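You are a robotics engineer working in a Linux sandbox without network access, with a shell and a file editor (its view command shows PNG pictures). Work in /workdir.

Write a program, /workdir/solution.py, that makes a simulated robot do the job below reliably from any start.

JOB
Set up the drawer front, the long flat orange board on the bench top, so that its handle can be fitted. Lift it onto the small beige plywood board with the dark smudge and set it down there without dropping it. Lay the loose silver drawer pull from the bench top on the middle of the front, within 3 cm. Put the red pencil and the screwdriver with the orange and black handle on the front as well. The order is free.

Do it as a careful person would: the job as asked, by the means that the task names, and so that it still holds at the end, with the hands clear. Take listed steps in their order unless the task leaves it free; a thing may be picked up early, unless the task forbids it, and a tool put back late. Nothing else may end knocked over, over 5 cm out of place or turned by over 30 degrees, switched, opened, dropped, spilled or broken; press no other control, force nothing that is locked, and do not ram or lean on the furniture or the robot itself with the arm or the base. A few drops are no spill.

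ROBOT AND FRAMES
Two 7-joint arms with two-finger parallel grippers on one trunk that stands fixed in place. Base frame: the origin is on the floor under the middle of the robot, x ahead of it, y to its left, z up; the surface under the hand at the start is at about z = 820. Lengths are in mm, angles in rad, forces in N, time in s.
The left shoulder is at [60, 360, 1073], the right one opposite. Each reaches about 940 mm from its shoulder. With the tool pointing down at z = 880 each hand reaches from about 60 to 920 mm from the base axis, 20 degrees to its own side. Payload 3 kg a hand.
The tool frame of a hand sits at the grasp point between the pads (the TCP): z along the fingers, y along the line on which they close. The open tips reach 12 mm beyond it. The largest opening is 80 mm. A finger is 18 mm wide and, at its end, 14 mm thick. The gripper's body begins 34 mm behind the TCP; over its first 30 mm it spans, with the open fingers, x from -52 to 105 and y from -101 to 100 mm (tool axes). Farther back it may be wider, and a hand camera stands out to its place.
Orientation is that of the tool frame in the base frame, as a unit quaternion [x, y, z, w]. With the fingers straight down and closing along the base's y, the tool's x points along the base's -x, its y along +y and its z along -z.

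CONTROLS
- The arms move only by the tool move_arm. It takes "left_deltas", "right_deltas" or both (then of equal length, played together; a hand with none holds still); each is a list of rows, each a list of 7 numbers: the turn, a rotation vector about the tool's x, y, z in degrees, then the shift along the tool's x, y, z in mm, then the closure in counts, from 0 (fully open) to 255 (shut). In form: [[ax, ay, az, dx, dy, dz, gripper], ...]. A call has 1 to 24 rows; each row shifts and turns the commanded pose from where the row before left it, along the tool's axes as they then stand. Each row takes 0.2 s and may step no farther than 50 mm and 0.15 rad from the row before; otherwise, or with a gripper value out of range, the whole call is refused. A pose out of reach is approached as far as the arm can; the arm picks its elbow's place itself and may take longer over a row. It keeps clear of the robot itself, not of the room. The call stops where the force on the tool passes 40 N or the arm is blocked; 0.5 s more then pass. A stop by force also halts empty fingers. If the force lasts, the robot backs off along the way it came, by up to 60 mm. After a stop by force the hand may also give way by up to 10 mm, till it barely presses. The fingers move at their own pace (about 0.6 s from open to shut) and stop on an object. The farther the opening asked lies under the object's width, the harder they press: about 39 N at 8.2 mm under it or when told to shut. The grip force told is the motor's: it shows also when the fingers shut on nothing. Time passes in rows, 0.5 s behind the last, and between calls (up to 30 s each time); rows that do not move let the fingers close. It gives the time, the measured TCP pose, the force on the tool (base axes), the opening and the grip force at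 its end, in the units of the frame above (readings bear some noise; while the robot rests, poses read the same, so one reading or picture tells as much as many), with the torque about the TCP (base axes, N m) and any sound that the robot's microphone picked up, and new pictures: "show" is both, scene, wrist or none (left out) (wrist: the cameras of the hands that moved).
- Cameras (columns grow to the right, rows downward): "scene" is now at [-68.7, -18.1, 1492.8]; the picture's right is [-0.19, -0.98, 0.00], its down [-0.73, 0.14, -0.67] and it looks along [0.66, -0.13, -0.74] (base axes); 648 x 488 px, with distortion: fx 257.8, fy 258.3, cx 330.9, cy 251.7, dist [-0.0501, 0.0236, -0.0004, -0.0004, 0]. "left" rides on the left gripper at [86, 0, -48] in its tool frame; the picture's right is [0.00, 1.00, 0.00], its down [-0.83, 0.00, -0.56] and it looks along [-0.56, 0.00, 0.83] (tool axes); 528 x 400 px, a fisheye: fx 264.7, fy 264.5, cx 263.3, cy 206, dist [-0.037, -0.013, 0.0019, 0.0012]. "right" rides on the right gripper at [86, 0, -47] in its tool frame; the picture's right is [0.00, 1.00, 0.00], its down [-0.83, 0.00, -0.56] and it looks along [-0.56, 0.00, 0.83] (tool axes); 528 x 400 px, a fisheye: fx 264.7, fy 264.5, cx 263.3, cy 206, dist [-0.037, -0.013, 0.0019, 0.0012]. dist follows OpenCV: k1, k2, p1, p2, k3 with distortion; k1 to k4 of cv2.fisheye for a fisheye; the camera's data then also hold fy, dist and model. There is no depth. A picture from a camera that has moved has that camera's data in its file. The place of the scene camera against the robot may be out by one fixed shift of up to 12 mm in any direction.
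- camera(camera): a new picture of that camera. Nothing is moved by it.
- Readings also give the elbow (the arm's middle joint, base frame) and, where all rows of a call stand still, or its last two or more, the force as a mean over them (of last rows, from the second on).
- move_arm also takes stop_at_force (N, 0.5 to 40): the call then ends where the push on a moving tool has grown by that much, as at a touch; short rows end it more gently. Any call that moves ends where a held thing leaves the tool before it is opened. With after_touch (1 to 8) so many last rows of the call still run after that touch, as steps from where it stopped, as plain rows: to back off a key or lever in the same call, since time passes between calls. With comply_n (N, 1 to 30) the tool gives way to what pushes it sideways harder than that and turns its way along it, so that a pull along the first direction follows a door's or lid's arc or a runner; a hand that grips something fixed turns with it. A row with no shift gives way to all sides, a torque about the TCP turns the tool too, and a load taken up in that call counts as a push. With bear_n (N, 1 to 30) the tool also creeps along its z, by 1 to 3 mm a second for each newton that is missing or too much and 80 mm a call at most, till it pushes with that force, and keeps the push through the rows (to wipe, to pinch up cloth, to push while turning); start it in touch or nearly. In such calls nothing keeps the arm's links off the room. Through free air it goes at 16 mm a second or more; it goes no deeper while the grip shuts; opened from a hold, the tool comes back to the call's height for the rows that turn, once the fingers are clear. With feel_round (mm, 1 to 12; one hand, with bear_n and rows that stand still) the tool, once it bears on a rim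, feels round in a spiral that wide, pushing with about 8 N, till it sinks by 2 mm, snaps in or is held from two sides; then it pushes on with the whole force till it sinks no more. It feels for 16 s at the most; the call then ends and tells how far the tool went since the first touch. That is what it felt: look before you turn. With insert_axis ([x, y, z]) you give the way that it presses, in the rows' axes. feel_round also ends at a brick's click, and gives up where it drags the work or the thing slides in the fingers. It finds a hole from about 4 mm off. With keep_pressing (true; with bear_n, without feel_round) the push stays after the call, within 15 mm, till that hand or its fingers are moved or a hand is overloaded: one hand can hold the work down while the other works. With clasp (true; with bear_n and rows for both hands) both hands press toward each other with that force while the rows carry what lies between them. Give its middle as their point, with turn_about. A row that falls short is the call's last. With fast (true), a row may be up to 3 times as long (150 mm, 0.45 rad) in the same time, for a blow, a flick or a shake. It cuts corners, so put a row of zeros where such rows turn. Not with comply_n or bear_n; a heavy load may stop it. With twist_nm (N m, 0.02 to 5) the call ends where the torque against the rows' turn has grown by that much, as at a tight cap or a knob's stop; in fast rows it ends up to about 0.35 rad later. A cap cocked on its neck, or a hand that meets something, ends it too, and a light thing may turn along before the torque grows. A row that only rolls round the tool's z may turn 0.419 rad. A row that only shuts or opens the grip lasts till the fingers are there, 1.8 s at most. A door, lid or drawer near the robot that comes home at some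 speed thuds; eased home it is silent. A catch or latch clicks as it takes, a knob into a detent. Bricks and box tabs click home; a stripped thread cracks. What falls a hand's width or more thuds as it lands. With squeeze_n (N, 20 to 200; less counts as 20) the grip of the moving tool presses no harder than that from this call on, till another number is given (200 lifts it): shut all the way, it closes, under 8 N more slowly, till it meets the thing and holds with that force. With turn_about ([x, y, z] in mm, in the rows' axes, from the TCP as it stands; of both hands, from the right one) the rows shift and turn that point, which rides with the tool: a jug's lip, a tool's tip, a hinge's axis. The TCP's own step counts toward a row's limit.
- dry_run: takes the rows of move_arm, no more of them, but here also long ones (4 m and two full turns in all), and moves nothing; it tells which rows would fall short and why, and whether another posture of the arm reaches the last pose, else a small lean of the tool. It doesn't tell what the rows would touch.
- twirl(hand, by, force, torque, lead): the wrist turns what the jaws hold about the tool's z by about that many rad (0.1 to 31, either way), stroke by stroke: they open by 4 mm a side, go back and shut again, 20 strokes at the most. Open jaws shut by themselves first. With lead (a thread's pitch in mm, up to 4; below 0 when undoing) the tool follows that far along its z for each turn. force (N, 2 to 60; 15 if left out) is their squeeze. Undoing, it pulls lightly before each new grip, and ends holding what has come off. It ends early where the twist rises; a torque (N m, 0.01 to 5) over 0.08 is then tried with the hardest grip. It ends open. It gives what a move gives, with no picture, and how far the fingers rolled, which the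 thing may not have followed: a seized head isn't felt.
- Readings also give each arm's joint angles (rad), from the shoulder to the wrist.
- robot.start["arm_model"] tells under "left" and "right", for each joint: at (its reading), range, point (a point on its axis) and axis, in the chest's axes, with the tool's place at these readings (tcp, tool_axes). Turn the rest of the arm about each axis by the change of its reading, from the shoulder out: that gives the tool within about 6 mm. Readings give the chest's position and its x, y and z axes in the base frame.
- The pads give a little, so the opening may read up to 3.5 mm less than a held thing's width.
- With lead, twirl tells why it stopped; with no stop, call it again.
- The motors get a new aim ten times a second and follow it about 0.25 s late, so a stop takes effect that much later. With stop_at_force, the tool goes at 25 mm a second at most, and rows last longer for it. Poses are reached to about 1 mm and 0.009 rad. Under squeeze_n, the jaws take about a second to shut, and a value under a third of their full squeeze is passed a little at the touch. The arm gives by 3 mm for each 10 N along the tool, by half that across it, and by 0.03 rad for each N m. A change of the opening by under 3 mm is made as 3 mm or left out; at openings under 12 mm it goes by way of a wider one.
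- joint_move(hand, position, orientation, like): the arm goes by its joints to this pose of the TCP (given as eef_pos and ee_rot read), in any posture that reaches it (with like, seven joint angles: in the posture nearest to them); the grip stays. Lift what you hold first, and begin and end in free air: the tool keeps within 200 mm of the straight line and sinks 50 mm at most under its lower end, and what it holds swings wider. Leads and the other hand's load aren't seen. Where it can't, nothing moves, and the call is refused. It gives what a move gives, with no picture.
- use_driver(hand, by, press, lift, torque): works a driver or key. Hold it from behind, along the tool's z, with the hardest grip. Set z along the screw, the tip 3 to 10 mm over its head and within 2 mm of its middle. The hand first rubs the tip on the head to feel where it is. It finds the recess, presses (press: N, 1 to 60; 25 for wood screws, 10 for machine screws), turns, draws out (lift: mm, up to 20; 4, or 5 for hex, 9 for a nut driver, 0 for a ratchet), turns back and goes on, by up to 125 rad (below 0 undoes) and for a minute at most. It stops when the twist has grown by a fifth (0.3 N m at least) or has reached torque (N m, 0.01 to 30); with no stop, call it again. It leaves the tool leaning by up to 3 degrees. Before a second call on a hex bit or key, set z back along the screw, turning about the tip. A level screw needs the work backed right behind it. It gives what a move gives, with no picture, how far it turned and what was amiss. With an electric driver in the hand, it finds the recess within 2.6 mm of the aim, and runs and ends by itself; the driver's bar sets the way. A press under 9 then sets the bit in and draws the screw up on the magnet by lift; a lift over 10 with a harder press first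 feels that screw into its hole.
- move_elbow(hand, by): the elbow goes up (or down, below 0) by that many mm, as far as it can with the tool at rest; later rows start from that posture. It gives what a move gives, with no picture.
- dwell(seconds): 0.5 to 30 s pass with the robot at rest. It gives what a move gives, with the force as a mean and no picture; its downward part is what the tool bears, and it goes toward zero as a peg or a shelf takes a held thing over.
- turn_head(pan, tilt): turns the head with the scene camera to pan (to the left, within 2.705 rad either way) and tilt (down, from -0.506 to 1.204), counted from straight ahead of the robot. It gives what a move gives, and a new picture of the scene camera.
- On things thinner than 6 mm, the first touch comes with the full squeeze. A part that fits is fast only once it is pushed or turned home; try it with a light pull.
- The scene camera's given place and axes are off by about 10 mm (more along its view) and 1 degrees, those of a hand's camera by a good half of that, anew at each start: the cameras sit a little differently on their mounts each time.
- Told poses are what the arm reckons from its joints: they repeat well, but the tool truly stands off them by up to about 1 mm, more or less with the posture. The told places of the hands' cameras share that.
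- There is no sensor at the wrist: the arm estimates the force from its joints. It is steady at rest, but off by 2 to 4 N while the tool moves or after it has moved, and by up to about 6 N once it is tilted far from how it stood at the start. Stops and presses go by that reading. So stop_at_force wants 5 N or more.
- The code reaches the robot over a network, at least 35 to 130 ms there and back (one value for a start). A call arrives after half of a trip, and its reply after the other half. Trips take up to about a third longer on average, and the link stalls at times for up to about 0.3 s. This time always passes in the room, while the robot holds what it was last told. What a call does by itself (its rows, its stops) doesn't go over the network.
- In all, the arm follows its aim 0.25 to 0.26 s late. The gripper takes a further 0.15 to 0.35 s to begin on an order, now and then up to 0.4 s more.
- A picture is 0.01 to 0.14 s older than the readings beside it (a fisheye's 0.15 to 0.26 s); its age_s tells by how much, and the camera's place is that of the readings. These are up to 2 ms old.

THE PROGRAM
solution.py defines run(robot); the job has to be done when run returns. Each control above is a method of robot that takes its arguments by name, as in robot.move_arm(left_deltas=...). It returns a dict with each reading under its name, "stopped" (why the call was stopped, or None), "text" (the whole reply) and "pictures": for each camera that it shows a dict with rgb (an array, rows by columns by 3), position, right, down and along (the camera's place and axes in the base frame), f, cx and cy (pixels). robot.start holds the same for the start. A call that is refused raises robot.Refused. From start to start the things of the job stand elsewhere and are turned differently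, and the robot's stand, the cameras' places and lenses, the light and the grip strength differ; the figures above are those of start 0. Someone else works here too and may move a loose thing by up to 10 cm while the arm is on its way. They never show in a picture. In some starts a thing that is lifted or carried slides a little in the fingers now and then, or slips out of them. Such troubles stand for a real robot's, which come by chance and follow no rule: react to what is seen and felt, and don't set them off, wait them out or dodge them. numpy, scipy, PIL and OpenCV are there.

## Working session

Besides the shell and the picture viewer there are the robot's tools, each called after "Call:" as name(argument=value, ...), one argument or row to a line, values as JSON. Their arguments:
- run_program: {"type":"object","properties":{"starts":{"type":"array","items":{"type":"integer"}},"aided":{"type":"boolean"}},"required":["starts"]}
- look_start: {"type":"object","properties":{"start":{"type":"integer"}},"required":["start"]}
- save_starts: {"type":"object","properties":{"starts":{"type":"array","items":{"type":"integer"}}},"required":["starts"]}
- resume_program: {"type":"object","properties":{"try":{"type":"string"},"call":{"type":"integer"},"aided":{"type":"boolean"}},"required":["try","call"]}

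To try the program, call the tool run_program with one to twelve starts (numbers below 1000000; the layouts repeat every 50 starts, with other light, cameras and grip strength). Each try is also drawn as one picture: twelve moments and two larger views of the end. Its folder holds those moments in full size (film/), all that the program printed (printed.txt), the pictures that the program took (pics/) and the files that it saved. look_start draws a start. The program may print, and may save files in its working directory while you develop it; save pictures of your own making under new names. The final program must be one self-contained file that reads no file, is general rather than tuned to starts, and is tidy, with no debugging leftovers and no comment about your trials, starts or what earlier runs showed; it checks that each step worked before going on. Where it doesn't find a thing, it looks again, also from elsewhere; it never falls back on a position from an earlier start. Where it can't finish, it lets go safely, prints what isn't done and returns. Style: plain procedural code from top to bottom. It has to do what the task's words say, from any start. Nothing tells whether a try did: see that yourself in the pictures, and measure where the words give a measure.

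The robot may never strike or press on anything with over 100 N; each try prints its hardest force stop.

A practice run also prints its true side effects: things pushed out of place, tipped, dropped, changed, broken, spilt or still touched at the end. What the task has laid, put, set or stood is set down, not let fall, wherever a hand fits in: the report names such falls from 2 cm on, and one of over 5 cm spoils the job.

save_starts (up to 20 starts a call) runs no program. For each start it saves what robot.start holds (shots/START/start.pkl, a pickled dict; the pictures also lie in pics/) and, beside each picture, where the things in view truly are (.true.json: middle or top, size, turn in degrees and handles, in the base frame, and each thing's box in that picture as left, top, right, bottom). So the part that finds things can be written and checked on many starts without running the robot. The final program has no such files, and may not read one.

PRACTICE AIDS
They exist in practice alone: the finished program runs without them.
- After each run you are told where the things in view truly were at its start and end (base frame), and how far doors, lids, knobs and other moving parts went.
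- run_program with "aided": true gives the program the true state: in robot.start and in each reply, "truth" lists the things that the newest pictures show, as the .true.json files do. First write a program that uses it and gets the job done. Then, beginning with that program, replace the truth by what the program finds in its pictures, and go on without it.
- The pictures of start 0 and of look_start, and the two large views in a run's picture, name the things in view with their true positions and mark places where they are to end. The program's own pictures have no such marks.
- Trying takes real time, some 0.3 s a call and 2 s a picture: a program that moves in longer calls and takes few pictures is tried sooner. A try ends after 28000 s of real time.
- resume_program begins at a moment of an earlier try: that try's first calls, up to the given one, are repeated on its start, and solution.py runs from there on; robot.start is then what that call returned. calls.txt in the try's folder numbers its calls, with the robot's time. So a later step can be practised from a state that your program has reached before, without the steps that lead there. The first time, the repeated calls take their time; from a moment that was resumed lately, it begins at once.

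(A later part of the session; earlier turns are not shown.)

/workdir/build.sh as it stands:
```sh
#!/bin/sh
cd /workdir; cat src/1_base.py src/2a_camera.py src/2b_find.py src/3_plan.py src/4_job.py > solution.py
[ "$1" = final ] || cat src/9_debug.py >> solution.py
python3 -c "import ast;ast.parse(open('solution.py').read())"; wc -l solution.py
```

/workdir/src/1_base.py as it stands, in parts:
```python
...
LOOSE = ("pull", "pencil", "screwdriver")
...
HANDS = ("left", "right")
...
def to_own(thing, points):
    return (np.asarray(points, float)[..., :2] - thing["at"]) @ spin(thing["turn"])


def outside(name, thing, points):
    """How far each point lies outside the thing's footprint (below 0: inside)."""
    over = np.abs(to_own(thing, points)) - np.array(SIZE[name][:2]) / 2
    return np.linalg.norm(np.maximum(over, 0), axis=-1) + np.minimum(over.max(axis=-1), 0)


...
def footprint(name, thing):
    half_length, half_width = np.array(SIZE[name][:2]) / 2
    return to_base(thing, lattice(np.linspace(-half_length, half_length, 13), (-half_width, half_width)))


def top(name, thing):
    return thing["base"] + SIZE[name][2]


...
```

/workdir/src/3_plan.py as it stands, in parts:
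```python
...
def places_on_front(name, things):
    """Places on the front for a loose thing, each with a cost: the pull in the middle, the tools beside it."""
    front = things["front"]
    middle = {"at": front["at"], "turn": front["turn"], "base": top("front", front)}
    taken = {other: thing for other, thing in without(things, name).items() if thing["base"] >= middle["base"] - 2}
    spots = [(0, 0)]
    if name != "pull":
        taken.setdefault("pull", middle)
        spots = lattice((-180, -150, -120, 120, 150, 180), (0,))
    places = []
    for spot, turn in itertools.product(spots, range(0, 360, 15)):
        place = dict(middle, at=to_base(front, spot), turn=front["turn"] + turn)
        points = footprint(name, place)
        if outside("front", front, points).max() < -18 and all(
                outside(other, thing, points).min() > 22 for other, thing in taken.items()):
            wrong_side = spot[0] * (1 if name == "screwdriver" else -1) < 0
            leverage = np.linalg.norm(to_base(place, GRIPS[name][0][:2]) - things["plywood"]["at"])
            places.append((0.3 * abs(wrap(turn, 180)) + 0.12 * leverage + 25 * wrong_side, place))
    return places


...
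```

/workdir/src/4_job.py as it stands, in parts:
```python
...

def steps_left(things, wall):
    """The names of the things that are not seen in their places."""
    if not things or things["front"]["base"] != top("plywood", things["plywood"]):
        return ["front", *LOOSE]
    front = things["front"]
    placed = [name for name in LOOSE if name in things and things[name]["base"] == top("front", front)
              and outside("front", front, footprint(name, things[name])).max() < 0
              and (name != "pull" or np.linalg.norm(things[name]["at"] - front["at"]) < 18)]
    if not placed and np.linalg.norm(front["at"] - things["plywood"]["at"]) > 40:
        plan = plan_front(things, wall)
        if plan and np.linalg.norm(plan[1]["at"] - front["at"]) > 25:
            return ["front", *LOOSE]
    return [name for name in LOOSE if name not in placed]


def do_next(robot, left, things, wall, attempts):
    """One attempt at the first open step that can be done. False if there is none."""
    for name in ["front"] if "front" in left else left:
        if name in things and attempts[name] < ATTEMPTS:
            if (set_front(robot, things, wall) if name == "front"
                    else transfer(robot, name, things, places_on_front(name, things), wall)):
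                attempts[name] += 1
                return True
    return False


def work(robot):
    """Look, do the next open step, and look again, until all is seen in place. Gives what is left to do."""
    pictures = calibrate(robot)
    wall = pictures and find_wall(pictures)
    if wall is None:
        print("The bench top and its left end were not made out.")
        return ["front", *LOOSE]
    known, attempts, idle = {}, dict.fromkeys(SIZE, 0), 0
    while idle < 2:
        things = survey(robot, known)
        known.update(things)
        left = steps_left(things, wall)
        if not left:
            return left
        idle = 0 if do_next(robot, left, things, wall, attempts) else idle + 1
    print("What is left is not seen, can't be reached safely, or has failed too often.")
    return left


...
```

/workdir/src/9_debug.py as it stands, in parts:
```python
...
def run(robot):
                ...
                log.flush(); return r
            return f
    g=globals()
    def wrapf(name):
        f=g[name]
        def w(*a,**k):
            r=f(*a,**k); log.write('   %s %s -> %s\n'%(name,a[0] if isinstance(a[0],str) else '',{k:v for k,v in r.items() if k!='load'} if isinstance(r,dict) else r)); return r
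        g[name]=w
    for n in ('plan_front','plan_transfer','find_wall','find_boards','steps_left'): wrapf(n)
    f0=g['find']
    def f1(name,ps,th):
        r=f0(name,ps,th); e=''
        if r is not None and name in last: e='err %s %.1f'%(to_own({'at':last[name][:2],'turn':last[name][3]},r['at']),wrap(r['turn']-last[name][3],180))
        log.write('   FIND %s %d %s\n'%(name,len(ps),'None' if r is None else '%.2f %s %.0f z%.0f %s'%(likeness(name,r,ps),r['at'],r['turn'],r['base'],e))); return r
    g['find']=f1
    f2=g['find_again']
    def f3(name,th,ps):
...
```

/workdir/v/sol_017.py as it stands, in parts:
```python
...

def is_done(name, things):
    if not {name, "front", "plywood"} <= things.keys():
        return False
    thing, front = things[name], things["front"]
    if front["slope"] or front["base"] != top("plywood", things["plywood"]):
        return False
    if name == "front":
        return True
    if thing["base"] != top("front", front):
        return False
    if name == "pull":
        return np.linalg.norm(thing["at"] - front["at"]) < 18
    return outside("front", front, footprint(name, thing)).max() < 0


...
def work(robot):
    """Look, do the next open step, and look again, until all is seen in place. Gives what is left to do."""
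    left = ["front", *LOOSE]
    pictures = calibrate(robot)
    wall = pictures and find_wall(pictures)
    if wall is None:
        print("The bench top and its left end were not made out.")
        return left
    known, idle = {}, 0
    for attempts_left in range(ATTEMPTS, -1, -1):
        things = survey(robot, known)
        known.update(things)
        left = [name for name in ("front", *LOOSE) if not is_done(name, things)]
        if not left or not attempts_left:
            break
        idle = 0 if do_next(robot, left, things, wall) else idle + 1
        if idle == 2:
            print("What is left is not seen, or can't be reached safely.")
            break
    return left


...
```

```bash
cd /workdir && cat src/1_base.py > solution.py && cat >> solution.py <<'E'
def run(robot):
    ims=[]
    for h in HANDS:
        r=robot.camera(camera=h); ims.append(r['pictures'][h]['rgb'][:,:,::-1])
        print([(t['name'],t['centre'],t['yaw'],t['tilt'],t['foot_top_z']) for t in r['truth'] if 'front' in t['name'] or 'ply' in t['name']])
    cv2.imwrite('both.png',np.hstack(ims))
E
```

```text
(no output)
```

Call:
resume_program(
  try="021_start6",
  call=85,
  aided=true,
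)

```text
start 6: the program ran to its end; ended at 152 s after 2 calls; force stops 0; side effects: marked board was pushed out of place; taped front is still touched; picture: runs/022_start6/film.png
truly, at the start (base frame, mm): taped drawer front middle [554.0, -352.0, 831.0], turned -96.0 degrees; plywood board middle [530.0, 150.0, 829.0], turned -90.0 degrees; drawer pull middle [751.0, -92.0, 825.0], turned -90.0 degrees; pencil middle [751.0, 283.0, 824.0], turned -29.0 degrees; cross screwdriver middle [765.0, 408.0, 835.0], turned 157.0 degrees
truly, at the end (base frame, mm): taped drawer front middle [556.0, 147.0, 864.0], turned -89.0 degrees; plywood board middle [503.0, 152.0, 844.0], turned -93.0 degrees; drawer pull middle [751.0, -92.0, 825.0], turned -90.0 degrees; pencil middle [751.0, 283.0, 824.0], turned -29.0 degrees; cross screwdriver middle [765.0, 408.0, 835.0], turned 157.0 degrees
truly, parts that move: drill chuck turns from 0 (shut) to 360 (open) degrees: 0 at the start, 0 to 0 on the way, 0 at the end
[('taped drawer front', [556.0, 147.0, 865.0], -89.0, 0, [853.0, 876.0]), ('plywood board', [503.0, 152.0, 844.0], -93.0, 0, [835.0, 853.0])]
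[('taped drawer front', [556.0, 147.0, 864.0], -89.0, 0, [853.0, 876.0]), ('plywood board', [503.0, 152.0, 844.0], -93.0, 0, [835.0, 853.0])]
```

View /workdir/runs/022_start6/both.png

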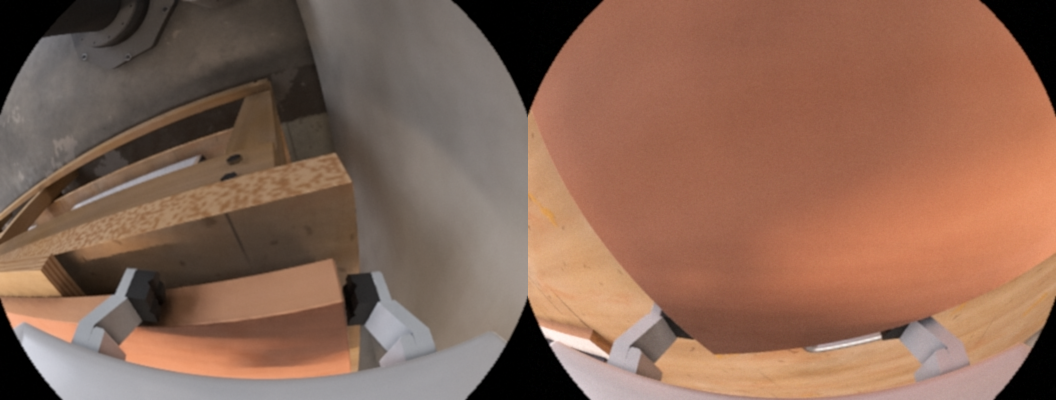

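```bash
cd /workdir && python3 - <<'E'
p='src/4_job.py'; s=open(p).read()
old=s[s.index('def steps_left('):s.index('def do_next')]
new='''def is_done(name, things):
    if name not in things or outside("plywood", things["plywood"], things["front"]["at"]) > -5:
        return False
    thing, front = things[name], things["front"]
    if name == "front":
        return True
    if thing["base"] != top("front", front):
        return False
    if name == "pull":
        return np.linalg.norm(thing["at"] - front["at"]) < 18
    return outside("front", front, footprint(name, thing)).max() < 0


'''
s=s.replace(old,new).replace("left = steps_left(things, wall)",'''left = [name for name in ("front", *LOOSE) if not is_done(name, things)]''')
open(p,'w').write(s)
p='src/3_plan.py'; s=open(p).read()
s=s.replace('''    places = []
    for spot, turn in itertools.product(spots''','''    # The screwdriver goes on the left half, unless the plywood props mainly the right one.
    heavy_half = -1 if to_own(front, things["plywood"]["at"])[0] < -30 else 1
    places = []
    for spot, turn in itertools.product(spots''')
s=s.replace('''spot[0] * (1 if name == "screwdriver" else -1) < 0''','''spot[0] * (heavy_half if name == "screwdriver" else -heavy_half) < 0''')
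open(p,'w').write(s)
p='src/9_debug.py'; s=open(p).read()
s=s.replace(",'steps_left')",")")
open(p,'w').write(s)
E
./build.sh; ls shots | sort -n | tr '\n' ' '; df -h . | tail -1
```

```text
1079 solution.py
0 1 2 3 4 5 6 7 8 9 10 11 12 13 14 15 16 17 18 19 20 21 22 23 24 25 26 27 28 29 /dev/vda        252G  2.7G   79G   4% /
```

Call:
save_starts(
  starts=[100,101,102,103,104,105,106,107,108,109,110,111,112,113,114,115,116,117,118,119],
)

```text
shots/100: start.pkl, pics/000_scene.true.json, pics/000_right.true.json, pics/000_left.true.json
shots/101: start.pkl, pics/000_scene.true.json, pics/000_right.true.json, pics/000_left.true.json
shots/102: start.pkl, pics/000_scene.true.json, pics/000_right.true.json, pics/000_left.true.json
shots/103: start.pkl, pics/000_scene.true.json, pics/000_right.true.json, pics/000_left.true.json
shots/104: start.pkl, pics/000_scene.true.json, pics/000_right.true.json, pics/000_left.true.json
shots/105: start.pkl, pics/000_scene.true.json, pics/000_right.true.json, pics/000_left.true.json
shots/106: start.pkl, pics/000_scene.true.json, pics/000_right.true.json, pics/000_left.true.json
shots/107: start.pkl, pics/000_scene.true.json, pics/000_right.true.json, pics/000_left.true.json
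shots/108: start.pkl, pics/000_scene.true.json, pics/000_right.true.json, pics/000_left.true.json
shots/109: start.pkl, pics/000_scene.true.json, pics/000_right.true.json, pics/000_left.true.json
shots/110: start.pkl, pics/000_scene.true.json, pics/000_right.true.json, pics/000_left.true.json
shots/111: start.pkl, pics/000_scene.true.json, pics/000_right.true.json, pics/000_left.true.json
shots/112: start.pkl, pics/000_scene.true.json, pics/000_right.true.json, pics/000_left.true.json
shots/113: start.pkl, pics/000_scene.true.json, pics/000_right.true.json, pics/000_left.true.json
shots/114: start.pkl, pics/000_scene.true.json, pics/000_right.true.json, pics/000_left.true.json
shots/115: start.pkl, pics/000_scene.true.json, pics/000_right.true.json, pics/000_left.true.json
shots/116: start.pkl, pics/000_scene.true.json, pics/000_right.true.json, pics/000_left.true.json
shots/117: start.pkl, pics/000_scene.true.json, pics/000_right.true.json, pics/000_left.true.json
shots/118: start.pkl, pics/000_scene.true.json, pics/000_right.true.json, pics/000_left.true.json
shots/119: start.pkl, pics/000_scene.true.json, pics/000_right.true.json, pics/000_left.true.json
```

Call:
save_starts(
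  starts=[120,121,122,123,124,125,126,127,128,129,150,151,152,153,154,155,156,157,158,159],
)

```text
shots/120: start.pkl, pics/000_scene.true.json, pics/000_right.true.json, pics/000_left.true.json
shots/121: start.pkl, pics/000_scene.true.json, pics/000_right.true.json, pics/000_left.true.json
shots/122: start.pkl, pics/000_scene.true.json, pics/000_right.true.json, pics/000_left.true.json
shots/123: start.pkl, pics/000_scene.true.json, pics/000_right.true.json, pics/000_left.true.json
shots/124: start.pkl, pics/000_scene.true.json, pics/000_right.true.json, pics/000_left.true.json
shots/125: start.pkl, pics/000_scene.true.json, pics/000_right.true.json, pics/000_left.true.json
shots/126: start.pkl, pics/000_scene.true.json, pics/000_right.true.json, pics/000_left.true.json
shots/127: start.pkl, pics/000_scene.true.json, pics/000_right.true.json, pics/000_left.true.json
shots/128: start.pkl, pics/000_scene.true.json, pics/000_right.true.json, pics/000_left.true.json
shots/129: start.pkl, pics/000_scene.true.json, pics/000_right.true.json, pics/000_left.true.json
shots/150: start.pkl, pics/000_scene.true.json, pics/000_right.true.json, pics/000_left.true.json
shots/151: start.pkl, pics/000_scene.true.json, pics/000_right.true.json, pics/000_left.true.json
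shots/152: start.pkl, pics/000_scene.true.json, pics/000_right.true.json, pics/000_left.true.json
shots/153: start.pkl, pics/000_scene.true.json, pics/000_right.true.json, pics/000_left.true.json
shots/154: start.pkl, pics/000_scene.true.json, pics/000_right.true.json, pics/000_left.true.json
shots/155: start.pkl, pics/000_scene.true.json, pics/000_right.true.json, pics/000_left.true.json
shots/156: start.pkl, pics/000_scene.true.json, pics/000_right.true.json, pics/000_left.true.json
shots/157: start.pkl, pics/000_scene.true.json, pics/000_right.true.json, pics/000_left.true.json
shots/158: start.pkl, pics/000_scene.true.json, pics/000_right.true.json, pics/000_left.true.json
shots/159: start.pkl, pics/000_scene.true.json, pics/000_right.true.json, pics/000_left.true.json
```

Call:
save_starts(
  starts=[160,161,162,163,164,165,166,167,168,169,170,171,172,173,174,175,176,177,178,179],
)

```text
shots/160: start.pkl, pics/000_scene.true.json, pics/000_right.true.json, pics/000_left.true.json
shots/161: start.pkl, pics/000_scene.true.json, pics/000_right.true.json, pics/000_left.true.json
shots/162: start.pkl, pics/000_scene.true.json, pics/000_right.true.json, pics/000_left.true.json
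shots/163: start.pkl, pics/000_scene.true.json, pics/000_right.true.json, pics/000_left.true.json
shots/164: start.pkl, pics/000_scene.true.json, pics/000_right.true.json, pics/000_left.true.json
shots/165: start.pkl, pics/000_scene.true.json, pics/000_right.true.json, pics/000_left.true.json
shots/166: start.pkl, pics/000_scene.true.json, pics/000_right.true.json, pics/000_left.true.json
shots/167: start.pkl, pics/000_scene.true.json, pics/000_right.true.json, pics/000_left.true.json
shots/168: start.pkl, pics/000_scene.true.json, pics/000_right.true.json, pics/000_left.true.json
shots/169: start.pkl, pics/000_scene.true.json, pics/000_right.true.json, pics/000_left.true.json
shots/170: start.pkl, pics/000_scene.true.json, pics/000_right.true.json, pics/000_left.true.json
shots/171: start.pkl, pics/000_scene.true.json, pics/000_right.true.json, pics/000_left.true.json
shots/172: start.pkl, pics/000_scene.true.json, pics/000_right.true.json, pics/000_left.true.json
shots/173: start.pkl, pics/000_scene.true.json, pics/000_right.true.json, pics/000_left.true.json
shots/174: start.pkl, pics/000_scene.true.json, pics/000_right.true.json, pics/000_left.true.json
shots/175: start.pkl, pics/000_scene.true.json, pics/000_right.true.json, pics/000_left.true.json
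shots/176: start.pkl, pics/000_scene.true.json, pics/000_right.true.json, pics/000_left.true.json
shots/177: start.pkl, pics/000_scene.true.json, pics/000_right.true.json, pics/000_left.true.json
shots/178: start.pkl, pics/000_scene.true.json, pics/000_right.true.json, pics/000_left.true.json
shots/179: start.pkl, pics/000_scene.true.json, pics/000_right.true.json, pics/000_left.true.json
```

Call:
save_starts(
  starts=[200,201,202,203,204,205,206,207,208,209,210,211,212,213,214,215,216,217,218,219],
)

```text
shots/200: start.pkl, pics/000_scene.true.json, pics/000_right.true.json, pics/000_left.true.json
shots/201: start.pkl, pics/000_scene.true.json, pics/000_right.true.json, pics/000_left.true.json
shots/202: start.pkl, pics/000_scene.true.json, pics/000_right.true.json, pics/000_left.true.json
shots/203: start.pkl, pics/000_scene.true.json, pics/000_right.true.json, pics/000_left.true.json
shots/204: start.pkl, pics/000_scene.true.json, pics/000_right.true.json, pics/000_left.true.json
shots/205: start.pkl, pics/000_scene.true.json, pics/000_right.true.json, pics/000_left.true.json
shots/206: start.pkl, pics/000_scene.true.json, pics/000_right.true.json, pics/000_left.true.json
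shots/207: start.pkl, pics/000_scene.true.json, pics/000_right.true.json, pics/000_left.true.json
shots/208: start.pkl, pics/000_scene.true.json, pics/000_right.true.json, pics/000_left.true.json
shots/209: start.pkl, pics/000_scene.true.json, pics/000_right.true.json, pics/000_left.true.json
shots/210: start.pkl, pics/000_scene.true.json, pics/000_right.true.json, pics/000_left.true.json
shots/211: start.pkl, pics/000_scene.true.json, pics/000_right.true.json, pics/000_left.true.json
shots/212: start.pkl, pics/000_scene.true.json, pics/000_right.true.json, pics/000_left.true.json
shots/213: start.pkl, pics/000_scene.true.json, pics/000_right.true.json, pics/000_left.true.json
shots/214: start.pkl, pics/000_scene.true.json, pics/000_right.true.json, pics/000_left.true.json
shots/215: start.pkl, pics/000_scene.true.json, pics/000_right.true.json, pics/000_left.true.json
shots/216: start.pkl, pics/000_scene.true.json, pics/000_right.true.json, pics/000_left.true.json
shots/217: start.pkl, pics/000_scene.true.json, pics/000_right.true.json, pics/000_left.true.json
shots/218: start.pkl, pics/000_scene.true.json, pics/000_right.true.json, pics/000_left.true.json
shots/219: start.pkl, pics/000_scene.true.json, pics/000_right.true.json, pics/000_left.true.json
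```

Call:
save_starts(
  starts=[220,221,222,223,224,225,226,227,228,229,250,251,252,253,254,255,256,257,258,259],
)

```text
shots/220: start.pkl, pics/000_scene.true.json, pics/000_right.true.json, pics/000_left.true.json
shots/221: start.pkl, pics/000_scene.true.json, pics/000_right.true.json, pics/000_left.true.json
shots/222: start.pkl, pics/000_scene.true.json, pics/000_right.true.json, pics/000_left.true.json
shots/223: start.pkl, pics/000_scene.true.json, pics/000_right.true.json, pics/000_left.true.json
shots/224: start.pkl, pics/000_scene.true.json, pics/000_right.true.json, pics/000_left.true.json
shots/225: start.pkl, pics/000_scene.true.json, pics/000_right.true.json, pics/000_left.true.json
shots/226: start.pkl, pics/000_scene.true.json, pics/000_right.true.json, pics/000_left.true.json
shots/227: start.pkl, pics/000_scene.true.json, pics/000_right.true.json, pics/000_left.true.json
shots/228: start.pkl, pics/000_scene.true.json, pics/000_right.true.json, pics/000_left.true.json
shots/229: start.pkl, pics/000_scene.true.json, pics/000_right.true.json, pics/000_left.true.json
shots/250: start.pkl, pics/000_scene.true.json, pics/000_right.true.json, pics/000_left.true.json
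shots/251: start.pkl, pics/000_scene.true.json, pics/000_right.true.json, pics/000_left.true.json
shots/252: start.pkl, pics/000_scene.true.json, pics/000_right.true.json, pics/000_left.true.json
shots/253: start.pkl, pics/000_scene.true.json, pics/000_right.true.json, pics/000_left.true.json
shots/254: start.pkl, pics/000_scene.true.json, pics/000_right.true.json, pics/000_left.true.json
shots/255: start.pkl, pics/000_scene.true.json, pics/000_right.true.json, pics/000_left.true.json
shots/256: start.pkl, pics/000_scene.true.json, pics/000_right.true.json, pics/000_left.true.json
shots/257: start.pkl, pics/000_scene.true.json, pics/000_right.true.json, pics/000_left.true.json
shots/258: start.pkl, pics/000_scene.true.json, pics/000_right.true.json, pics/000_left.true.json
shots/259: start.pkl, pics/000_scene.true.json, pics/000_right.true.json, pics/000_left.true.json
```

```bash
cd /workdir && ls && cat build.sh && wc -l src/*
```

```text
build.sh
e1.py
e2.py
e3.py
e4.py
e5.py
e6.py
e7.py
geo.py
mont.py
mot.py
offs.py
pics
plantest.py
runs
seg.sh
shots
solution.py
src
start0
stats.py
t_boards.py
t_cal.py
t_carry.py
t_col.py
t_cov.py
t_crop.py
t_crop2.py
t_crop3.py
t_false.py
t_find.py
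t_front.py
t_probe.py
t_wall.py
tl.py
v
vd.py
#!/bin/sh
cd /workdir; cat src/1_base.py src/2a_camera.py src/2b_find.py src/3_plan.py src/4_job.py > solution.py
[ "$1" = final ] || cat src/9_debug.py >> solution.py
python3 -c "import ast;ast.parse(open('solution.py').read())"; wc -l solution.py
  190 src/1_base.py
   33 src/2_stub.py
  136 src/2a_camera.py
  256 src/2b_find.py
  200 src/3_plan.py
  224 src/4_job.py
   73 src/9_debug.py
 1112 total
```

```bash
cd /workdir && cat src/1_base.py src/2a_camera.py
```

```text
"""Set a drawer front on a plywood board and lay its pull, a pencil and a screwdriver on it.

Lengths are in mm and angles in degrees, in the base frame.
A pose of a hand is [x, y, z, yaw, roll, pitch]; with all angles zero the fingers point down.
A thing is a dict: "at" (x, y of its middle), "turn" (of its long axis) and "base" (z of its underside).
The front may also have a "slope" (along and across it), and the plywood a "cover" (the front that lies on it).
"""
import functools
import itertools

import cv2
import numpy as np
from scipy import ndimage, optimize
from scipy.spatial.transform import Rotation

BENCH = 820.0
WALL_GAP = 126.0  # from the left end of the bench to the wall
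SIZE = {"front": (612, 178, 23), "plywood": (240, 140, 18), "pull": (109, 27, 10),
        "pencil": (172, 8, 8), "screwdriver": (204, 34, 31)}
LOOSE = ("pull", "pencil", "screwdriver")
# Where a loose thing may be gripped: x, y and the hand's turn in its own axes, and what that grip costs.
GRIPS = {"pull": [(0, 7, 0, 0), (18, 7, 0, 12), (-18, 7, 0, 12), (48, -10, 90, 60), (-48, -10, 90, 60)],
         "pencil": [(0, 0, 0, 0), (20, 0, 0, 12), (-20, 0, 0, 12), (45, 0, 0, 50), (-45, 0, 0, 50)],
         "screwdriver": [(-45, 0, 0, 0), (-62, 0, 0, 12)]}
THICKNESS = {"pull": 10, "pencil": 8, "screwdriver": 32}  # between the pads

HANDS = ("left", "right")
SIDE = {"left": 1, "right": -1}
SHOULDER = {"left": np.array([60.0, 360, 1073]), "right": np.array([60.0, -360, 1073])}
HOME = {"left": np.array([570.0, 170, 1130, 0, 0, 10]), "right": np.array([570.0, -330, 1130, 0, 0, 10])}
PARK = {"left": np.array([440.0, 410, 1240, 0, 0, 0]), "right": np.array([480.0, -360, 1100, 0, 0, 0])}
DOWN = Rotation.from_euler("y", 180, degrees=True)
NEAREST = 335.0  # nearer to its shoulder than this, a low hand folds its wrist over
STRETCH = 697.0  # the farthest that the wrist is sent from the shoulder
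ELBOW_OUT = 75.0  # an elbow this far toward the wall from its shoulder is raised, which brings it back
GIVE = 0.27  # mm that a fingertip gives sideways for each N
SQUEEZE = 26.0  # N between the hands while they carry the front
STRADDLE = 70.0  # between the jaws' line and the front's end face
ATTEMPTS = 7  # at each of the four steps

reading = {}  # the newest readings
aim = {}  # the commanded pose of each hand
opening = {}  # the commanded opening of each hand
mount = {}  # correction of each hand camera's place: shift, then turn, in its own axes
missed = {}  # where a close look last failed to show each thing


# ---------------------------------------------------------------- geometry

def spin(turn):
    c, s = np.cos(np.radians(turn)), np.sin(np.radians(turn))
    return np.array([[c, -s], [s, c]])


def wrap(angle, period=360):
    return (angle + period / 2) % period - period / 2


def bearing(vector):
    return np.degrees(np.arctan2(vector[1], vector[0]))


def to_base(thing, points):
    return np.asarray(points, float) @ spin(thing["turn"]).T + thing["at"]


def to_own(thing, points):
    return (np.asarray(points, float)[..., :2] - thing["at"]) @ spin(thing["turn"])


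def outside(name, thing, points):
    """How far each point lies outside the thing's footprint (below 0: inside)."""
    over = np.abs(to_own(thing, points)) - np.array(SIZE[name][:2]) / 2
    return np.linalg.norm(np.maximum(over, 0), axis=-1) + np.minimum(over.max(axis=-1), 0)


def lattice(*ticks):
    return np.array(list(itertools.product(*ticks)), float)


def footprint(name, thing):
    half_length, half_width = np.array(SIZE[name][:2]) / 2
    return to_base(thing, lattice(np.linspace(-half_length, half_length, 13), (-half_width, half_width)))


def top(name, thing):
    return thing["base"] + SIZE[name][2]


def slope(thing):
    return np.array(thing.get("slope", (0.0, 0.0)))


def attitude(pose):
    return (Rotation.from_euler("z", pose[3], degrees=True) * DOWN
            * Rotation.from_euler("XY", pose[4:6], degrees=True))


def in_base(pose, points):
    return attitude(pose).apply(points) + pose[:3]


def raised(pose, by):
    return pose + np.array([0, 0, by, 0, 0, 0])


# ---------------------------------------------------------------- motion

def measured_pose(hand, near_yaw):
    turned = Rotation.from_quat(reading[hand + "_ee_rot"]) * DOWN.inv()
    yaw, roll, pitch = turned.as_euler("ZXY", degrees=True)
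    return np.array([*reading[hand + "_eef_pos"], near_yaw + wrap(yaw - near_yaw), -roll, pitch])


def force(hand):
    return np.array(reading[hand + "_wrist_force"])


def row(start, end, width):
    back = attitude(start).inv()
    numbers = [*(back * attitude(end)).as_rotvec(degrees=True), *back.apply(end[:3] - start[:3])]
    return [float(n) for n in numbers] + [int(round(255 * (1 - width / 80)))]


def order(robot, control, **arguments):
    """Use one of the robot's controls and keep its readings. False if it was stopped or refused."""
    try:
        reading.update(getattr(robot, control)(**arguments))
    except robot.Refused as refusal:
        print("A move was refused:", refusal)
        return False
    return not reading["stopped"]


def move(robot, goals, step=40.0, rest=0, pressing=False, **options):
    """Take hands straight to their goal poses, step mm a row. False if a stop ended the move.

    A hand that ends off its goal is taken to be aimed where it stands, unless it is pressing on something.
    """
    ways = [goals[hand] - aim[hand] for hand in goals]
    count = int(np.ceil(max(max(np.linalg.norm(way[:3]) / step, np.abs(way[3:]).sum() / 8, 1) for way in ways)))
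    rows = {}
    for hand, goal in goals.items():
        path = list(np.linspace(aim[hand], goal, count + 1)) + [goal] * rest
        rows[hand + "_deltas"] = [row(a, b, opening[hand]) for a, b in zip(path, path[1:])]
    arrived = all(order(robot, "move_arm", **{key: rows[key][first:first + 24] for key in rows}, **options)
                  for first in range(0, count + rest, 24))
    if not pressing and reading["left_elbow"][1] > SHOULDER["left"][1] + ELBOW_OUT:
        order(robot, "move_elbow", hand="left", by=60)
    for hand, goal in goals.items():
        stands = measured_pose(hand, (aim[hand][3] + goal[3]) / 2)
        astray = not pressing and (np.linalg.norm((stands - goal)[:3]) > 3 or np.abs(stands - goal)[3:].max() > 1.2)
        aim[hand] = stands if astray or not arrived else np.array(goal, float)
    return arrived


def set_jaws(robot, hand, width):
    opening[hand] = width
    move(robot, {hand: aim[hand]}, rest=2)


def rise(robot, hands):
    """Lift those of the hands that are low until they are above everything on the bench."""
    low = {hand: raised(aim[hand], BENCH + 115 - aim[hand][2]) for hand in hands if aim[hand][2] < BENCH + 105}
    if low:
        move(robot, low, step=20)


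def straighten(robot):
    """Elbows drift sideways from move to move. Put those that have done so upright again, in free air."""
    drifted = [hand for hand in HANDS if abs(reading[hand + "_joint angles"][2]) > 0.3]
    if drifted:
        rise(robot, HANDS)
        if move(robot, HOME):
            for hand in drifted:
                swing, lean, twist, bend, _, *wrist = reading[hand + "_joint angles"]
                order(robot, "joint_move", hand=hand, position=reading[hand + "_eef_pos"],
                      orientation=reading[hand + "_ee_rot"], like=[swing + twist, lean, 0, bend, 0, *wrist])
                aim[hand] = measured_pose(hand, 0)


def travel(robot, hand, goal, **options):
    """Send one hand to a pose above the bench, with the other one out of its way."""
    other = "left" if hand == "right" else "right"
    rise(robot, HANDS)
    if np.abs(aim[other] - PARK[other]).max() > 10:
        move(robot, {other: PARK[other]})
    return move(robot, {hand: goal}, **options)


# ---------------------------------------------------------------- cameras

SWEEP = [((640, 260, 1120, 0, 0, 0), (640, -240, 1120, 0, 0, 0)),
         ((660, 200, 1000, -60, 0, 0), (660, -200, 1000, 60, 0, 0)),
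         ((600, 300, 1060, 45, 0, 10), (600, -260, 1060, -45, 0, 10)),
         ((520, 240, 1120, 0, 0, 10), (500, -320, 1120, 0, 0, 10))]


def eye(picture, correction=None):
    """The place of the picture's camera and its axes (as rows), with the mount's correction."""
    correction = mount[picture["hand"]] if correction is None else correction
    axes = np.array([picture["right"], picture["down"], picture["along"]])
    tilt = Rotation.from_rotvec(correction[3:], degrees=True).as_matrix()
    return picture["position"] + correction[:3] @ axes, tilt.T @ axes


def sight_lines(picture, points):
    place, axes = eye(picture)
    return (points - place) @ axes.T


def project(picture, points):
    lines = sight_lines(picture, points)
    sideways = np.linalg.norm(lines[..., :2], axis=-1, keepdims=True) + 1e-9
    angle = np.minimum(np.arctan2(sideways, lines[..., 2:]), 1.5)
    bent = angle * np.polyval([*picture["dist"][::-1], 1], angle ** 2)
    return lines[..., :2] * bent / sideways * (picture["f"], picture["fy"]) + (picture["cx"], picture["cy"])


def sample(picture, points):
    """The log colours that the picture has at a 2-D array of points, and whether it shows each of them."""
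    pixels = project(picture, points).astype(np.float32)
    return (cv2.remap(picture["tones"], pixels, None, cv2.INTER_LINEAR),
            cv2.remap(picture["free"], pixels, None, cv2.INTER_NEAREST) > 0)


def develop(picture, hand):
    """Add the log colours, and a mask of what neither the lens's rim nor the camera's own hand hides."""
    picture = dict(picture, hand=hand)
    colours = picture["rgb"].astype(np.float32)
    # Where red is overexposed, it is guessed from green and blue.
    red, green, blue = np.moveaxis(colours, 2, 0)
    colours[..., 0] = np.where(red > 251, np.maximum(red, green * (green / (blue + 1)) ** 1.25), red)
    picture["tones"] = np.log(cv2.GaussianBlur(colours, (0, 0), 0.6) + 6)
    rows, columns = np.indices(picture["rgb"].shape[:2])
    across, down = (columns - picture["cx"]) / picture["f"], (rows - picture["cy"]) / picture["f"]
    picture["free"] = np.uint8((np.hypot(across, down) < 0.96) & (down < 0.62 - 0.22 * across ** 2))
    inner = opening[hand] / 2
    finger = np.vstack([lattice((-11, 11), (inner - 4, inner + 15), (13,)),
                        lattice((-12, 12), (inner, inner + 28), (-14,)), lattice((-14, 14), (inner + 8, 70), (-34,))])
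    for side in (1, -1):
        corners = project(picture, in_base(aim[hand], finger * (1, side, 1)))
        cv2.fillConvexPoly(picture["free"], cv2.convexHull(np.int32(corners)), 0)
    return picture


def snap(robot, hand):
    return develop(robot.camera(camera=hand)["pictures"][hand], hand)


def look_from(robot, poses):
    """Take the left and the right hand to these two poses and give a picture from each."""
    rise(robot, HANDS)
    opening.update(left=80, right=80)
    move(robot, {hand: np.array(pose, float) for hand, pose in zip(HANDS, poses)}, rest=2)
    return [snap(robot, hand) for hand in HANDS]


def plane(z, pitch):
    """A level grid of points over the working part of the bench; rows run along x, columns along y."""
    x, y = np.meshgrid(np.arange(280, 1020, pitch), np.arange(-780, 640, pitch), indexing="ij")
    return np.dstack([x, y, np.full(x.shape, z)])


def shared_spots(pictures):
    """Spots of the bench's grain found in two pictures each: the two indices and the sight lines in both."""
    grid, half, slack = plane(BENCH, 1.5), 14, 14
    grains, usable = [], []
    for picture in pictures:
        tones, shown = sample(picture, grid)
        green = tones[..., 1]
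        grains.append(np.tanh(8 * (cv2.GaussianBlur(green, (0, 0), 1) - cv2.GaussianBlur(green, (0, 0), 4))))
        place = eye(picture)[0]
        steep = np.linalg.norm(grid - place, axis=-1) < 1.7 * (place[2] - BENCH)
        usable.append(ndimage.minimum_filter(shown, 2 * half + 9) & steep)
    matches, wide = [], half + slack
    for first, second in itertools.combinations(range(len(pictures)), 2):
        spots = []
        for i, j in itertools.product(*(range(wide, count - wide, half) for count in grid.shape[:2])):
            if not (usable[first][i, j] and usable[second][i, j]):
                continue
            fit = cv2.matchTemplate(grains[second][i - wide:i + wide + 1, j - wide:j + wide + 1],
                                    grains[first][i - half:i + half + 1, j - half:j + half + 1], cv2.TM_CCOEFF_NORMED)
            crest = np.maximum(fit - fit.max() + 0.12, 0)
            if fit.max() > 0.55 and np.ptp(np.argwhere(crest), axis=0).max() < 9:
                shift = 1.5 * (np.array(ndimage.center_of_mass(crest)) - slack)
                spots.append((grid[i, j], grid[i, j] + (*shift, 0)))
        if spots:
            here, there = np.swapaxes(spots, 0, 1)
            matches.append((first, second, sight_lines(pictures[first], here), sight_lines(pictures[second], there)))
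    return matches


def misfits(correction, pictures, matches):
    """How far apart the shared spots land on the bench with this correction, which is itself held small."""
    gaps = [correction / (15, 15, 15, 1.5, 1.5, 1.5)]
    for first, second, *lines in matches:
        landed = []
        for index, own in zip((first, second), lines):
            place, axes = eye(pictures[index], correction)
            rays = own @ axes
            landed.append(place[:2] + rays[:, :2] * (BENCH - place[2]) / rays[:, 2:])
        gaps.append((landed[0] - landed[1]).ravel())
    return np.concatenate(gaps)


def fit_mount(hand, pictures):
    """Correct the camera's given place so that its pictures of the bench agree. True if they then do."""
    for scale in (2.0, 0.5):
        matches = shared_spots(pictures)
        fit = optimize.least_squares(misfits, mount[hand], loss="cauchy", f_scale=scale, args=(pictures, matches))
        mount[hand] = fit.x
    return (np.linalg.norm(fit.fun.reshape(-1, 2), axis=1) < 1.5).sum() > 40


def calibrate(robot):
    """Look at the bench from several poses and correct both hand cameras. Gives the pictures, or None."""
    pictures = []
    for lift in (0, 30):
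        for poses in SWEEP:
            pictures += look_from(robot, [raised(pose, lift) for pose in poses])
        if all(fit_mount(hand, [picture for picture in pictures if picture["hand"] == hand]) for hand in HANDS):
            return pictures
    return None
```

```bash
cd /workdir && cat src/2b_find.py
```

```text
# ---------------------------------------------------------------- finding things

# The parts that each thing is known by: a rectangle in its own axes (x from, x to, y from, y to), how far to
# either side of its edge colours are compared, and weights of log red, green and blue that make the part stand out.
STEEL = (-2.5, 0, 2.5)
LOOKS = {"front": [((-306, 306, -89, 89), 6, (8, -8, 0))],
         "plywood": [((-120, 120, -70, 70), 6, (-1, 9, -4.5)), ((-38, 38, -27, 27), 18, (0, -5, 0))],
         "pull": [((-52, 52, 3, 11), 4, STEEL), ((-52, -44, -13, 3), 4, STEEL), ((44, 52, -13, 3), 4, STEEL)],
         "pencil": [((-68, 68, -4, 4), 4, (1.8, -4.5, 2.7))],
         "screwdriver": [((-86, -26, -16, 16), 6, (-1.6, 0, 0)), ((-26, 2, -13, 13), 6, (4, 0, -4)),
                         ((6, 98, -3, 3), 3, (-4.5, 0, 4))]}
LIKENESS = {"front": 0.36, "plywood": 0.42, "pull": 0.3, "pencil": 0.36, "screwdriver": 0.38}  # needed for a find
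VIEWS = [(HOME["left"], HOME["right"]),
         ((730, 290, 1080, 0, 0, 8), (700, -80, 1050, 0, 0, 8)),
         ((660, 80, 1030, 0, 0, 8), (660, -380, 1060, 0, 0, 8)),
         ((520, 340, 1100, 0, 0, 14), (480, -120, 1060, 0, 0, 12)),
         ((660, 280, 1020, -40, 0, 0), (640, -160, 1020, 40, 0, 0))]


@functools.cache
def probes(name):
    """Pairs of points across the edges of a thing's parts: inner points, outer points, weights, side numbers."""
    pairs = []
    for part, ((x0, x1, y0, y1), reach, weights) in enumerate(LOOKS[name]):
        corners = np.array([(x0, y0), (x1, y0), (x1, y1), (x0, y1), (x0, y0)], float)
        for side, (start, end) in enumerate(zip(corners, corners[1:]), 4 * part):
            length = np.linalg.norm(end - start)
            outward = reach * spin(-90) @ (end - start) / length
            for spot, share in itertools.product(np.linspace(start, end, int(length / 5) + 2)[1:-1], (0.4, 1)):
                pairs.append((spot - share * outward, spot + share * outward, weights, side))
    return [np.array(column) for column in zip(*pairs)]


def probe_points(name, thing, place):
    """The probes in the base frame, and which pairs of them are of use to a camera at that place."""
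    inner, outer, _, sides = probes(name)
    own, camera, over = np.array([inner, outer]), to_own(thing, place), place[2] - top(name, thing)
    heights = top(name, thing) - (name in LOOSE) * SIZE[name][2] / 2 + own @ slope(thing)
    useful = np.ones(len(sides), bool)
    if name == "front":
        # A side face in view blurs the edge of the top face.
        outward = (outer - inner) / np.linalg.norm(outer - inner, axis=1, keepdims=True)
        useful = (outward * (camera - outer)).sum(axis=1) < 0.15 * over
    if "cover" in thing:
        for height in (0, SIZE["front"][2]):
            crossing = to_base(thing, own + (camera - own) * height / over)
            useful &= (outside("front", thing["cover"], crossing) > 5).all(axis=0)
    if name == "screwdriver":
        # It is round, so its bands bulge toward the camera, and it slopes down to its tip.
        bulge = np.isin(sides, (1, 3, 7)) * np.sqrt(np.maximum(15 ** 2 - own[..., 1] ** 2, 0))
        section = np.dstack([own[..., 1], bulge]) @ spin(bearing((camera[1], over)) - 90).T
        own[..., 1], heights = section[..., 0], heights + section[..., 1] - 0.07 * (own[..., 0] + 55)
    return np.dstack([to_base(thing, own), heights]), useful


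def contrasts(name, thing, pictures):
    """How well each pair of probes shows the edge that the thing would have there, and whether it is in view."""
    total, trust = 0, 0
    for picture in pictures:
        place = eye(picture)[0]
        points, useful = probe_points(name, thing, place)
        tones, shown = sample(picture, points)
        weight = (useful & shown.all(axis=0)) * (300 / np.linalg.norm(points[0] - place, axis=1)) ** 6
        total = total + weight * np.tanh(((tones[0] - tones[1]) * probes(name)[2]).sum(axis=1))
        trust = trust + weight
    seen = trust > 0.01
    return np.where(seen, total / np.maximum(trust, 0.01), 0), seen


def side_contrasts(name, contrast, seen):
    """The mean contrast of each telling side of the thing; NaN for those that are out of view."""
    sides = probes(name)[3]
    telling = [side for side in set(sides) if (sides == side).sum() >= 6 and not (name == "screwdriver" and side % 2)]
    return np.array([contrast[chosen].mean() if (chosen := seen & (sides == side)).sum() >= 6 else np.nan
                     for side in sorted(telling)])


def likeness(name, thing, pictures, whole=True):
    """The mean of the thing's edge contrast and that of its faintest side; with whole, most of it must be in view."""
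    contrast, seen = contrasts(name, thing, pictures)
    sides = side_contrasts(name, contrast, seen)
    if np.isnan(sides).all() or whole and (seen.mean() < 0.7 or np.isnan(sides).any()):
        return 0.0
    return (contrast[seen].mean() + np.nanmin(sides)) / 2


def refine(name, thing, pictures, tipping=False):
    """Shift and turn the thing till its edges lie on those in the pictures; with tipping it may also rise and tip."""
    def moved(by):
        changed = dict(thing, at=thing["at"] + by[:2], turn=thing["turn"] + by[2] * 115 / SIZE[name][0])
        if tipping:
            changed.update(base=thing["base"] + by[3], slope=by[4:] / (300, 45))
        return changed

    by = np.zeros(6 if tipping else 3)
    for step in (3, 1.5):
        simplex = by + step * np.vstack([np.zeros(len(by)), np.eye(len(by))])
        by = optimize.minimize(lambda trial: -contrasts(name, moved(trial), pictures)[0].mean(), by,
                               method="Nelder-Mead", options={"initial_simplex": simplex, "xatol": 0.2, "fatol": 1}).x
    return moved(by)


def surface(points, things):
    """The height of the bench or board that a loose thing would lie on at each point."""
    heights = np.full(np.shape(points)[:-1], BENCH)
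    for name in ("plywood", "front"):
        if name in things:
            heights = np.where(outside(name, things[name], points) < 0, top(name, things[name]), heights)
    return heights


def candidates(name, picture, base, things):
    """The few places and turns at which the picture looks most like the thing lying at that height."""
    pitch, step = (2.5, 5) if name in LOOSE else (5.0, 2)
    grid = plane(base + SIZE[name][2] * (0.5 if name in LOOSE else 1), pitch)
    tones, shown = sample(picture, grid)
    to_camera = eye(picture)[0] - grid
    allowed = shown & (np.linalg.norm(to_camera, axis=-1) < 1.9 * to_camera[..., 2])
    if name in LOOSE:
        above = grid + to_camera * 30 / to_camera[..., 2:]
        allowed &= (surface(grid, things) == base) & (surface(above, things) <= base)
    if allowed.sum() < 50:
        return []
    nearest = ndimage.distance_transform_edt(~shown, return_distances=False, return_indices=True)
    tones = tones[tuple(nearest)] - np.median(tones[allowed], axis=0)

    inner, outer, weights, _ = probes(name)
    cues, layers = np.unique(weights, axis=0, return_inverse=True)
    half = int(np.linalg.norm(outer, axis=1).max() / pitch) + 1
    rows, columns = ndimage.find_objects(allowed.astype(int))[0]
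    maps = np.pad(np.clip(tones @ cues.T, -1, 1.3).astype(np.float32), ((half, half), (half, half), (0, 0)), "edge")
    maps = maps[rows.start:rows.stop + 2 * half, columns.start:columns.stop + 2 * half]
    turns = np.arange(0, 360 if name in ("pull", "screwdriver") else 180, step)
    fits = []
    for turn in turns:
        stencil = np.zeros((2 * half + 1, 2 * half + 1, len(cues)), np.float32)
        for points, sign in ((inner, 1), (outer, -1)):
            cells = np.rint(points @ spin(turn).T / pitch).astype(int) + half
            np.add.at(stencil, (*cells.T, layers.ravel()), sign)
        fits.append(cv2.matchTemplate(maps, stencil, cv2.TM_CCORR))
    fits, spots = np.array(fits), grid[rows, columns, :2]
    best = np.where(allowed[rows, columns], fits.max(axis=0), -np.inf)
    found = []
    for _ in range(8):
        i, j = np.unravel_index(best.argmax(), best.shape)
        found.append({"at": spots[i, j], "turn": float(turns[fits[:, i, j].argmax()]), "base": base})
        best[np.linalg.norm(spots - spots[i, j], axis=-1) < 45] = -np.inf
    return found


def find(name, pictures, things):
    """The thing as the pictures show it, or None. A loose thing may lie on the boards that are among the things."""
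    levels = [BENCH]
    if name == "front":
        levels.append(BENCH + SIZE["plywood"][2])
    elif name in LOOSE:
        levels += [top(board, things[board]) for board in ("plywood", "front") if board in things]
    rough = [thing for picture in pictures for base in levels for thing in candidates(name, picture, base, things)]
    rough = sorted(rough, key=lambda thing: -contrasts(name, thing, pictures)[0].mean())[:8]
    if name in things:
        rough.append(things[name])
    best = max((refine(name, thing, pictures, tipping=name == "front") for thing in rough),
               key=lambda thing: likeness(name, thing, pictures), default=None)
    return best if best and likeness(name, best, pictures) >= LIKENESS[name] else None


def shifted_by(old, new):
    return np.linalg.norm(new["at"] - old["at"]) + abs(wrap(new["turn"] - old["turn"], 180))


def find_again(name, thing, pictures):
    """The thing fitted to close pictures, which may show only a part of it; None if it seems to have left its place.

    Glare can hide a thing from one view, so one that was missed at this very place and has since been seen there
    again is taken to be there.
    """
    seen = refine(name, thing, pictures)
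    if shifted_by(thing, seen) < 12 and likeness(name, seen, pictures, whole=False) > 0.25:
        return seen
    if name in missed and shifted_by(thing, missed[name]) < 8:
        return thing
    missed[name] = thing
    return None


def find_wall(pictures):
    """The y of the wall on the left, from where the bench's wood gives way to grey; or None."""
    for picture in pictures:
        grid = plane(BENCH, 2.0)[160:335, 540:]
        tones, shown = sample(picture, grid)
        warmth = tones[..., 0] - tones[..., 2]
        fall = np.median((warmth[:, :-4] - warmth[:, 4:]) * (shown[:, :-4] & shown[:, 4:]), axis=0)
        if picture["hand"] == "left" and fall.max() > 0.1:
            return grid[0, fall.argmax() + 2, 1] + WALL_GAP
    return None


def overlap(front, plywood):
    """Points of the plywood's top that lie well under the front."""
    length, width = SIZE["plywood"][:2]
    points = to_base(plywood, lattice(np.linspace(-length, length, 25), np.linspace(-width, width, 15)) / 2)
    return points[outside("front", front, points) < -12]


def settle(front, plywood):
    """The front as it comes to rest at its place: on the bench, on the plywood, or leaning from one to the other."""
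    low, high = footprint("front", front), overlap(front, plywood)
    props = np.insert(to_own(front, np.vstack([low, high])), 0, 1, axis=1)
    heights = np.repeat([BENCH, top("plywood", plywood)], [len(low), len(high)])
    rest = optimize.linprog([1, 0, 0], -props, -heights, bounds=(None, None)).x.round(3)
    return dict(front, base=rest[0], slope=rest[1:])


def find_covered(plywood, front, pictures):
    """The plywood under the front: where it was last seen, unless edges that stick out show it elsewhere."""
    def evidence(place):
        contrast, seen = contrasts("plywood", place, pictures)
        sides = side_contrasts("plywood", contrast, seen)[:4]
        return seen.sum() * (np.nanmin(sides) - 0.42) if np.isfinite(sides).sum() >= 2 else 0

    plywood = dict(plywood, cover=front)
    shifts = lattice(range(-108, 109, 4), range(-108, 109, 4))
    best = max((dict(plywood, at=plywood["at"] + shift) for shift in shifts if np.hypot(*shift) < 110), key=evidence)
    return refine("plywood", best, pictures) if evidence(best) > max(evidence(plywood), 0) + 16 else plywood


def find_boards(pictures, known):
    """Both boards as the pictures show them, or neither."""
    front = find("front", pictures, known)
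    if front and "plywood" in known and len(overlap(front, known["plywood"])):
        plywood = find_covered(known["plywood"], front, pictures)
    else:
        plywood = front and find("plywood", pictures, {})
    if not plywood:
        return {}
    for _ in range(2):
        front = refine("front", settle(front, plywood), pictures)
    return {"front": front, "plywood": plywood}


def survey(robot, known):
    """Look from one pair of poses after another till all things are seen. Gives those that were."""
    straighten(robot)
    pictures, things = look_from(robot, VIEWS[0]), {}
    for poses in VIEWS[1:]:
        pictures += look_from(robot, poses)
        if "front" not in things:
            things.update(find_boards(pictures, known))
        for name in LOOSE:
            if things and name not in things and (seen := find(name, pictures, {**known, **things})):
                things[name] = seen
        if len(things) == len(SIZE):
            break
    straighten(robot)
    return things
```

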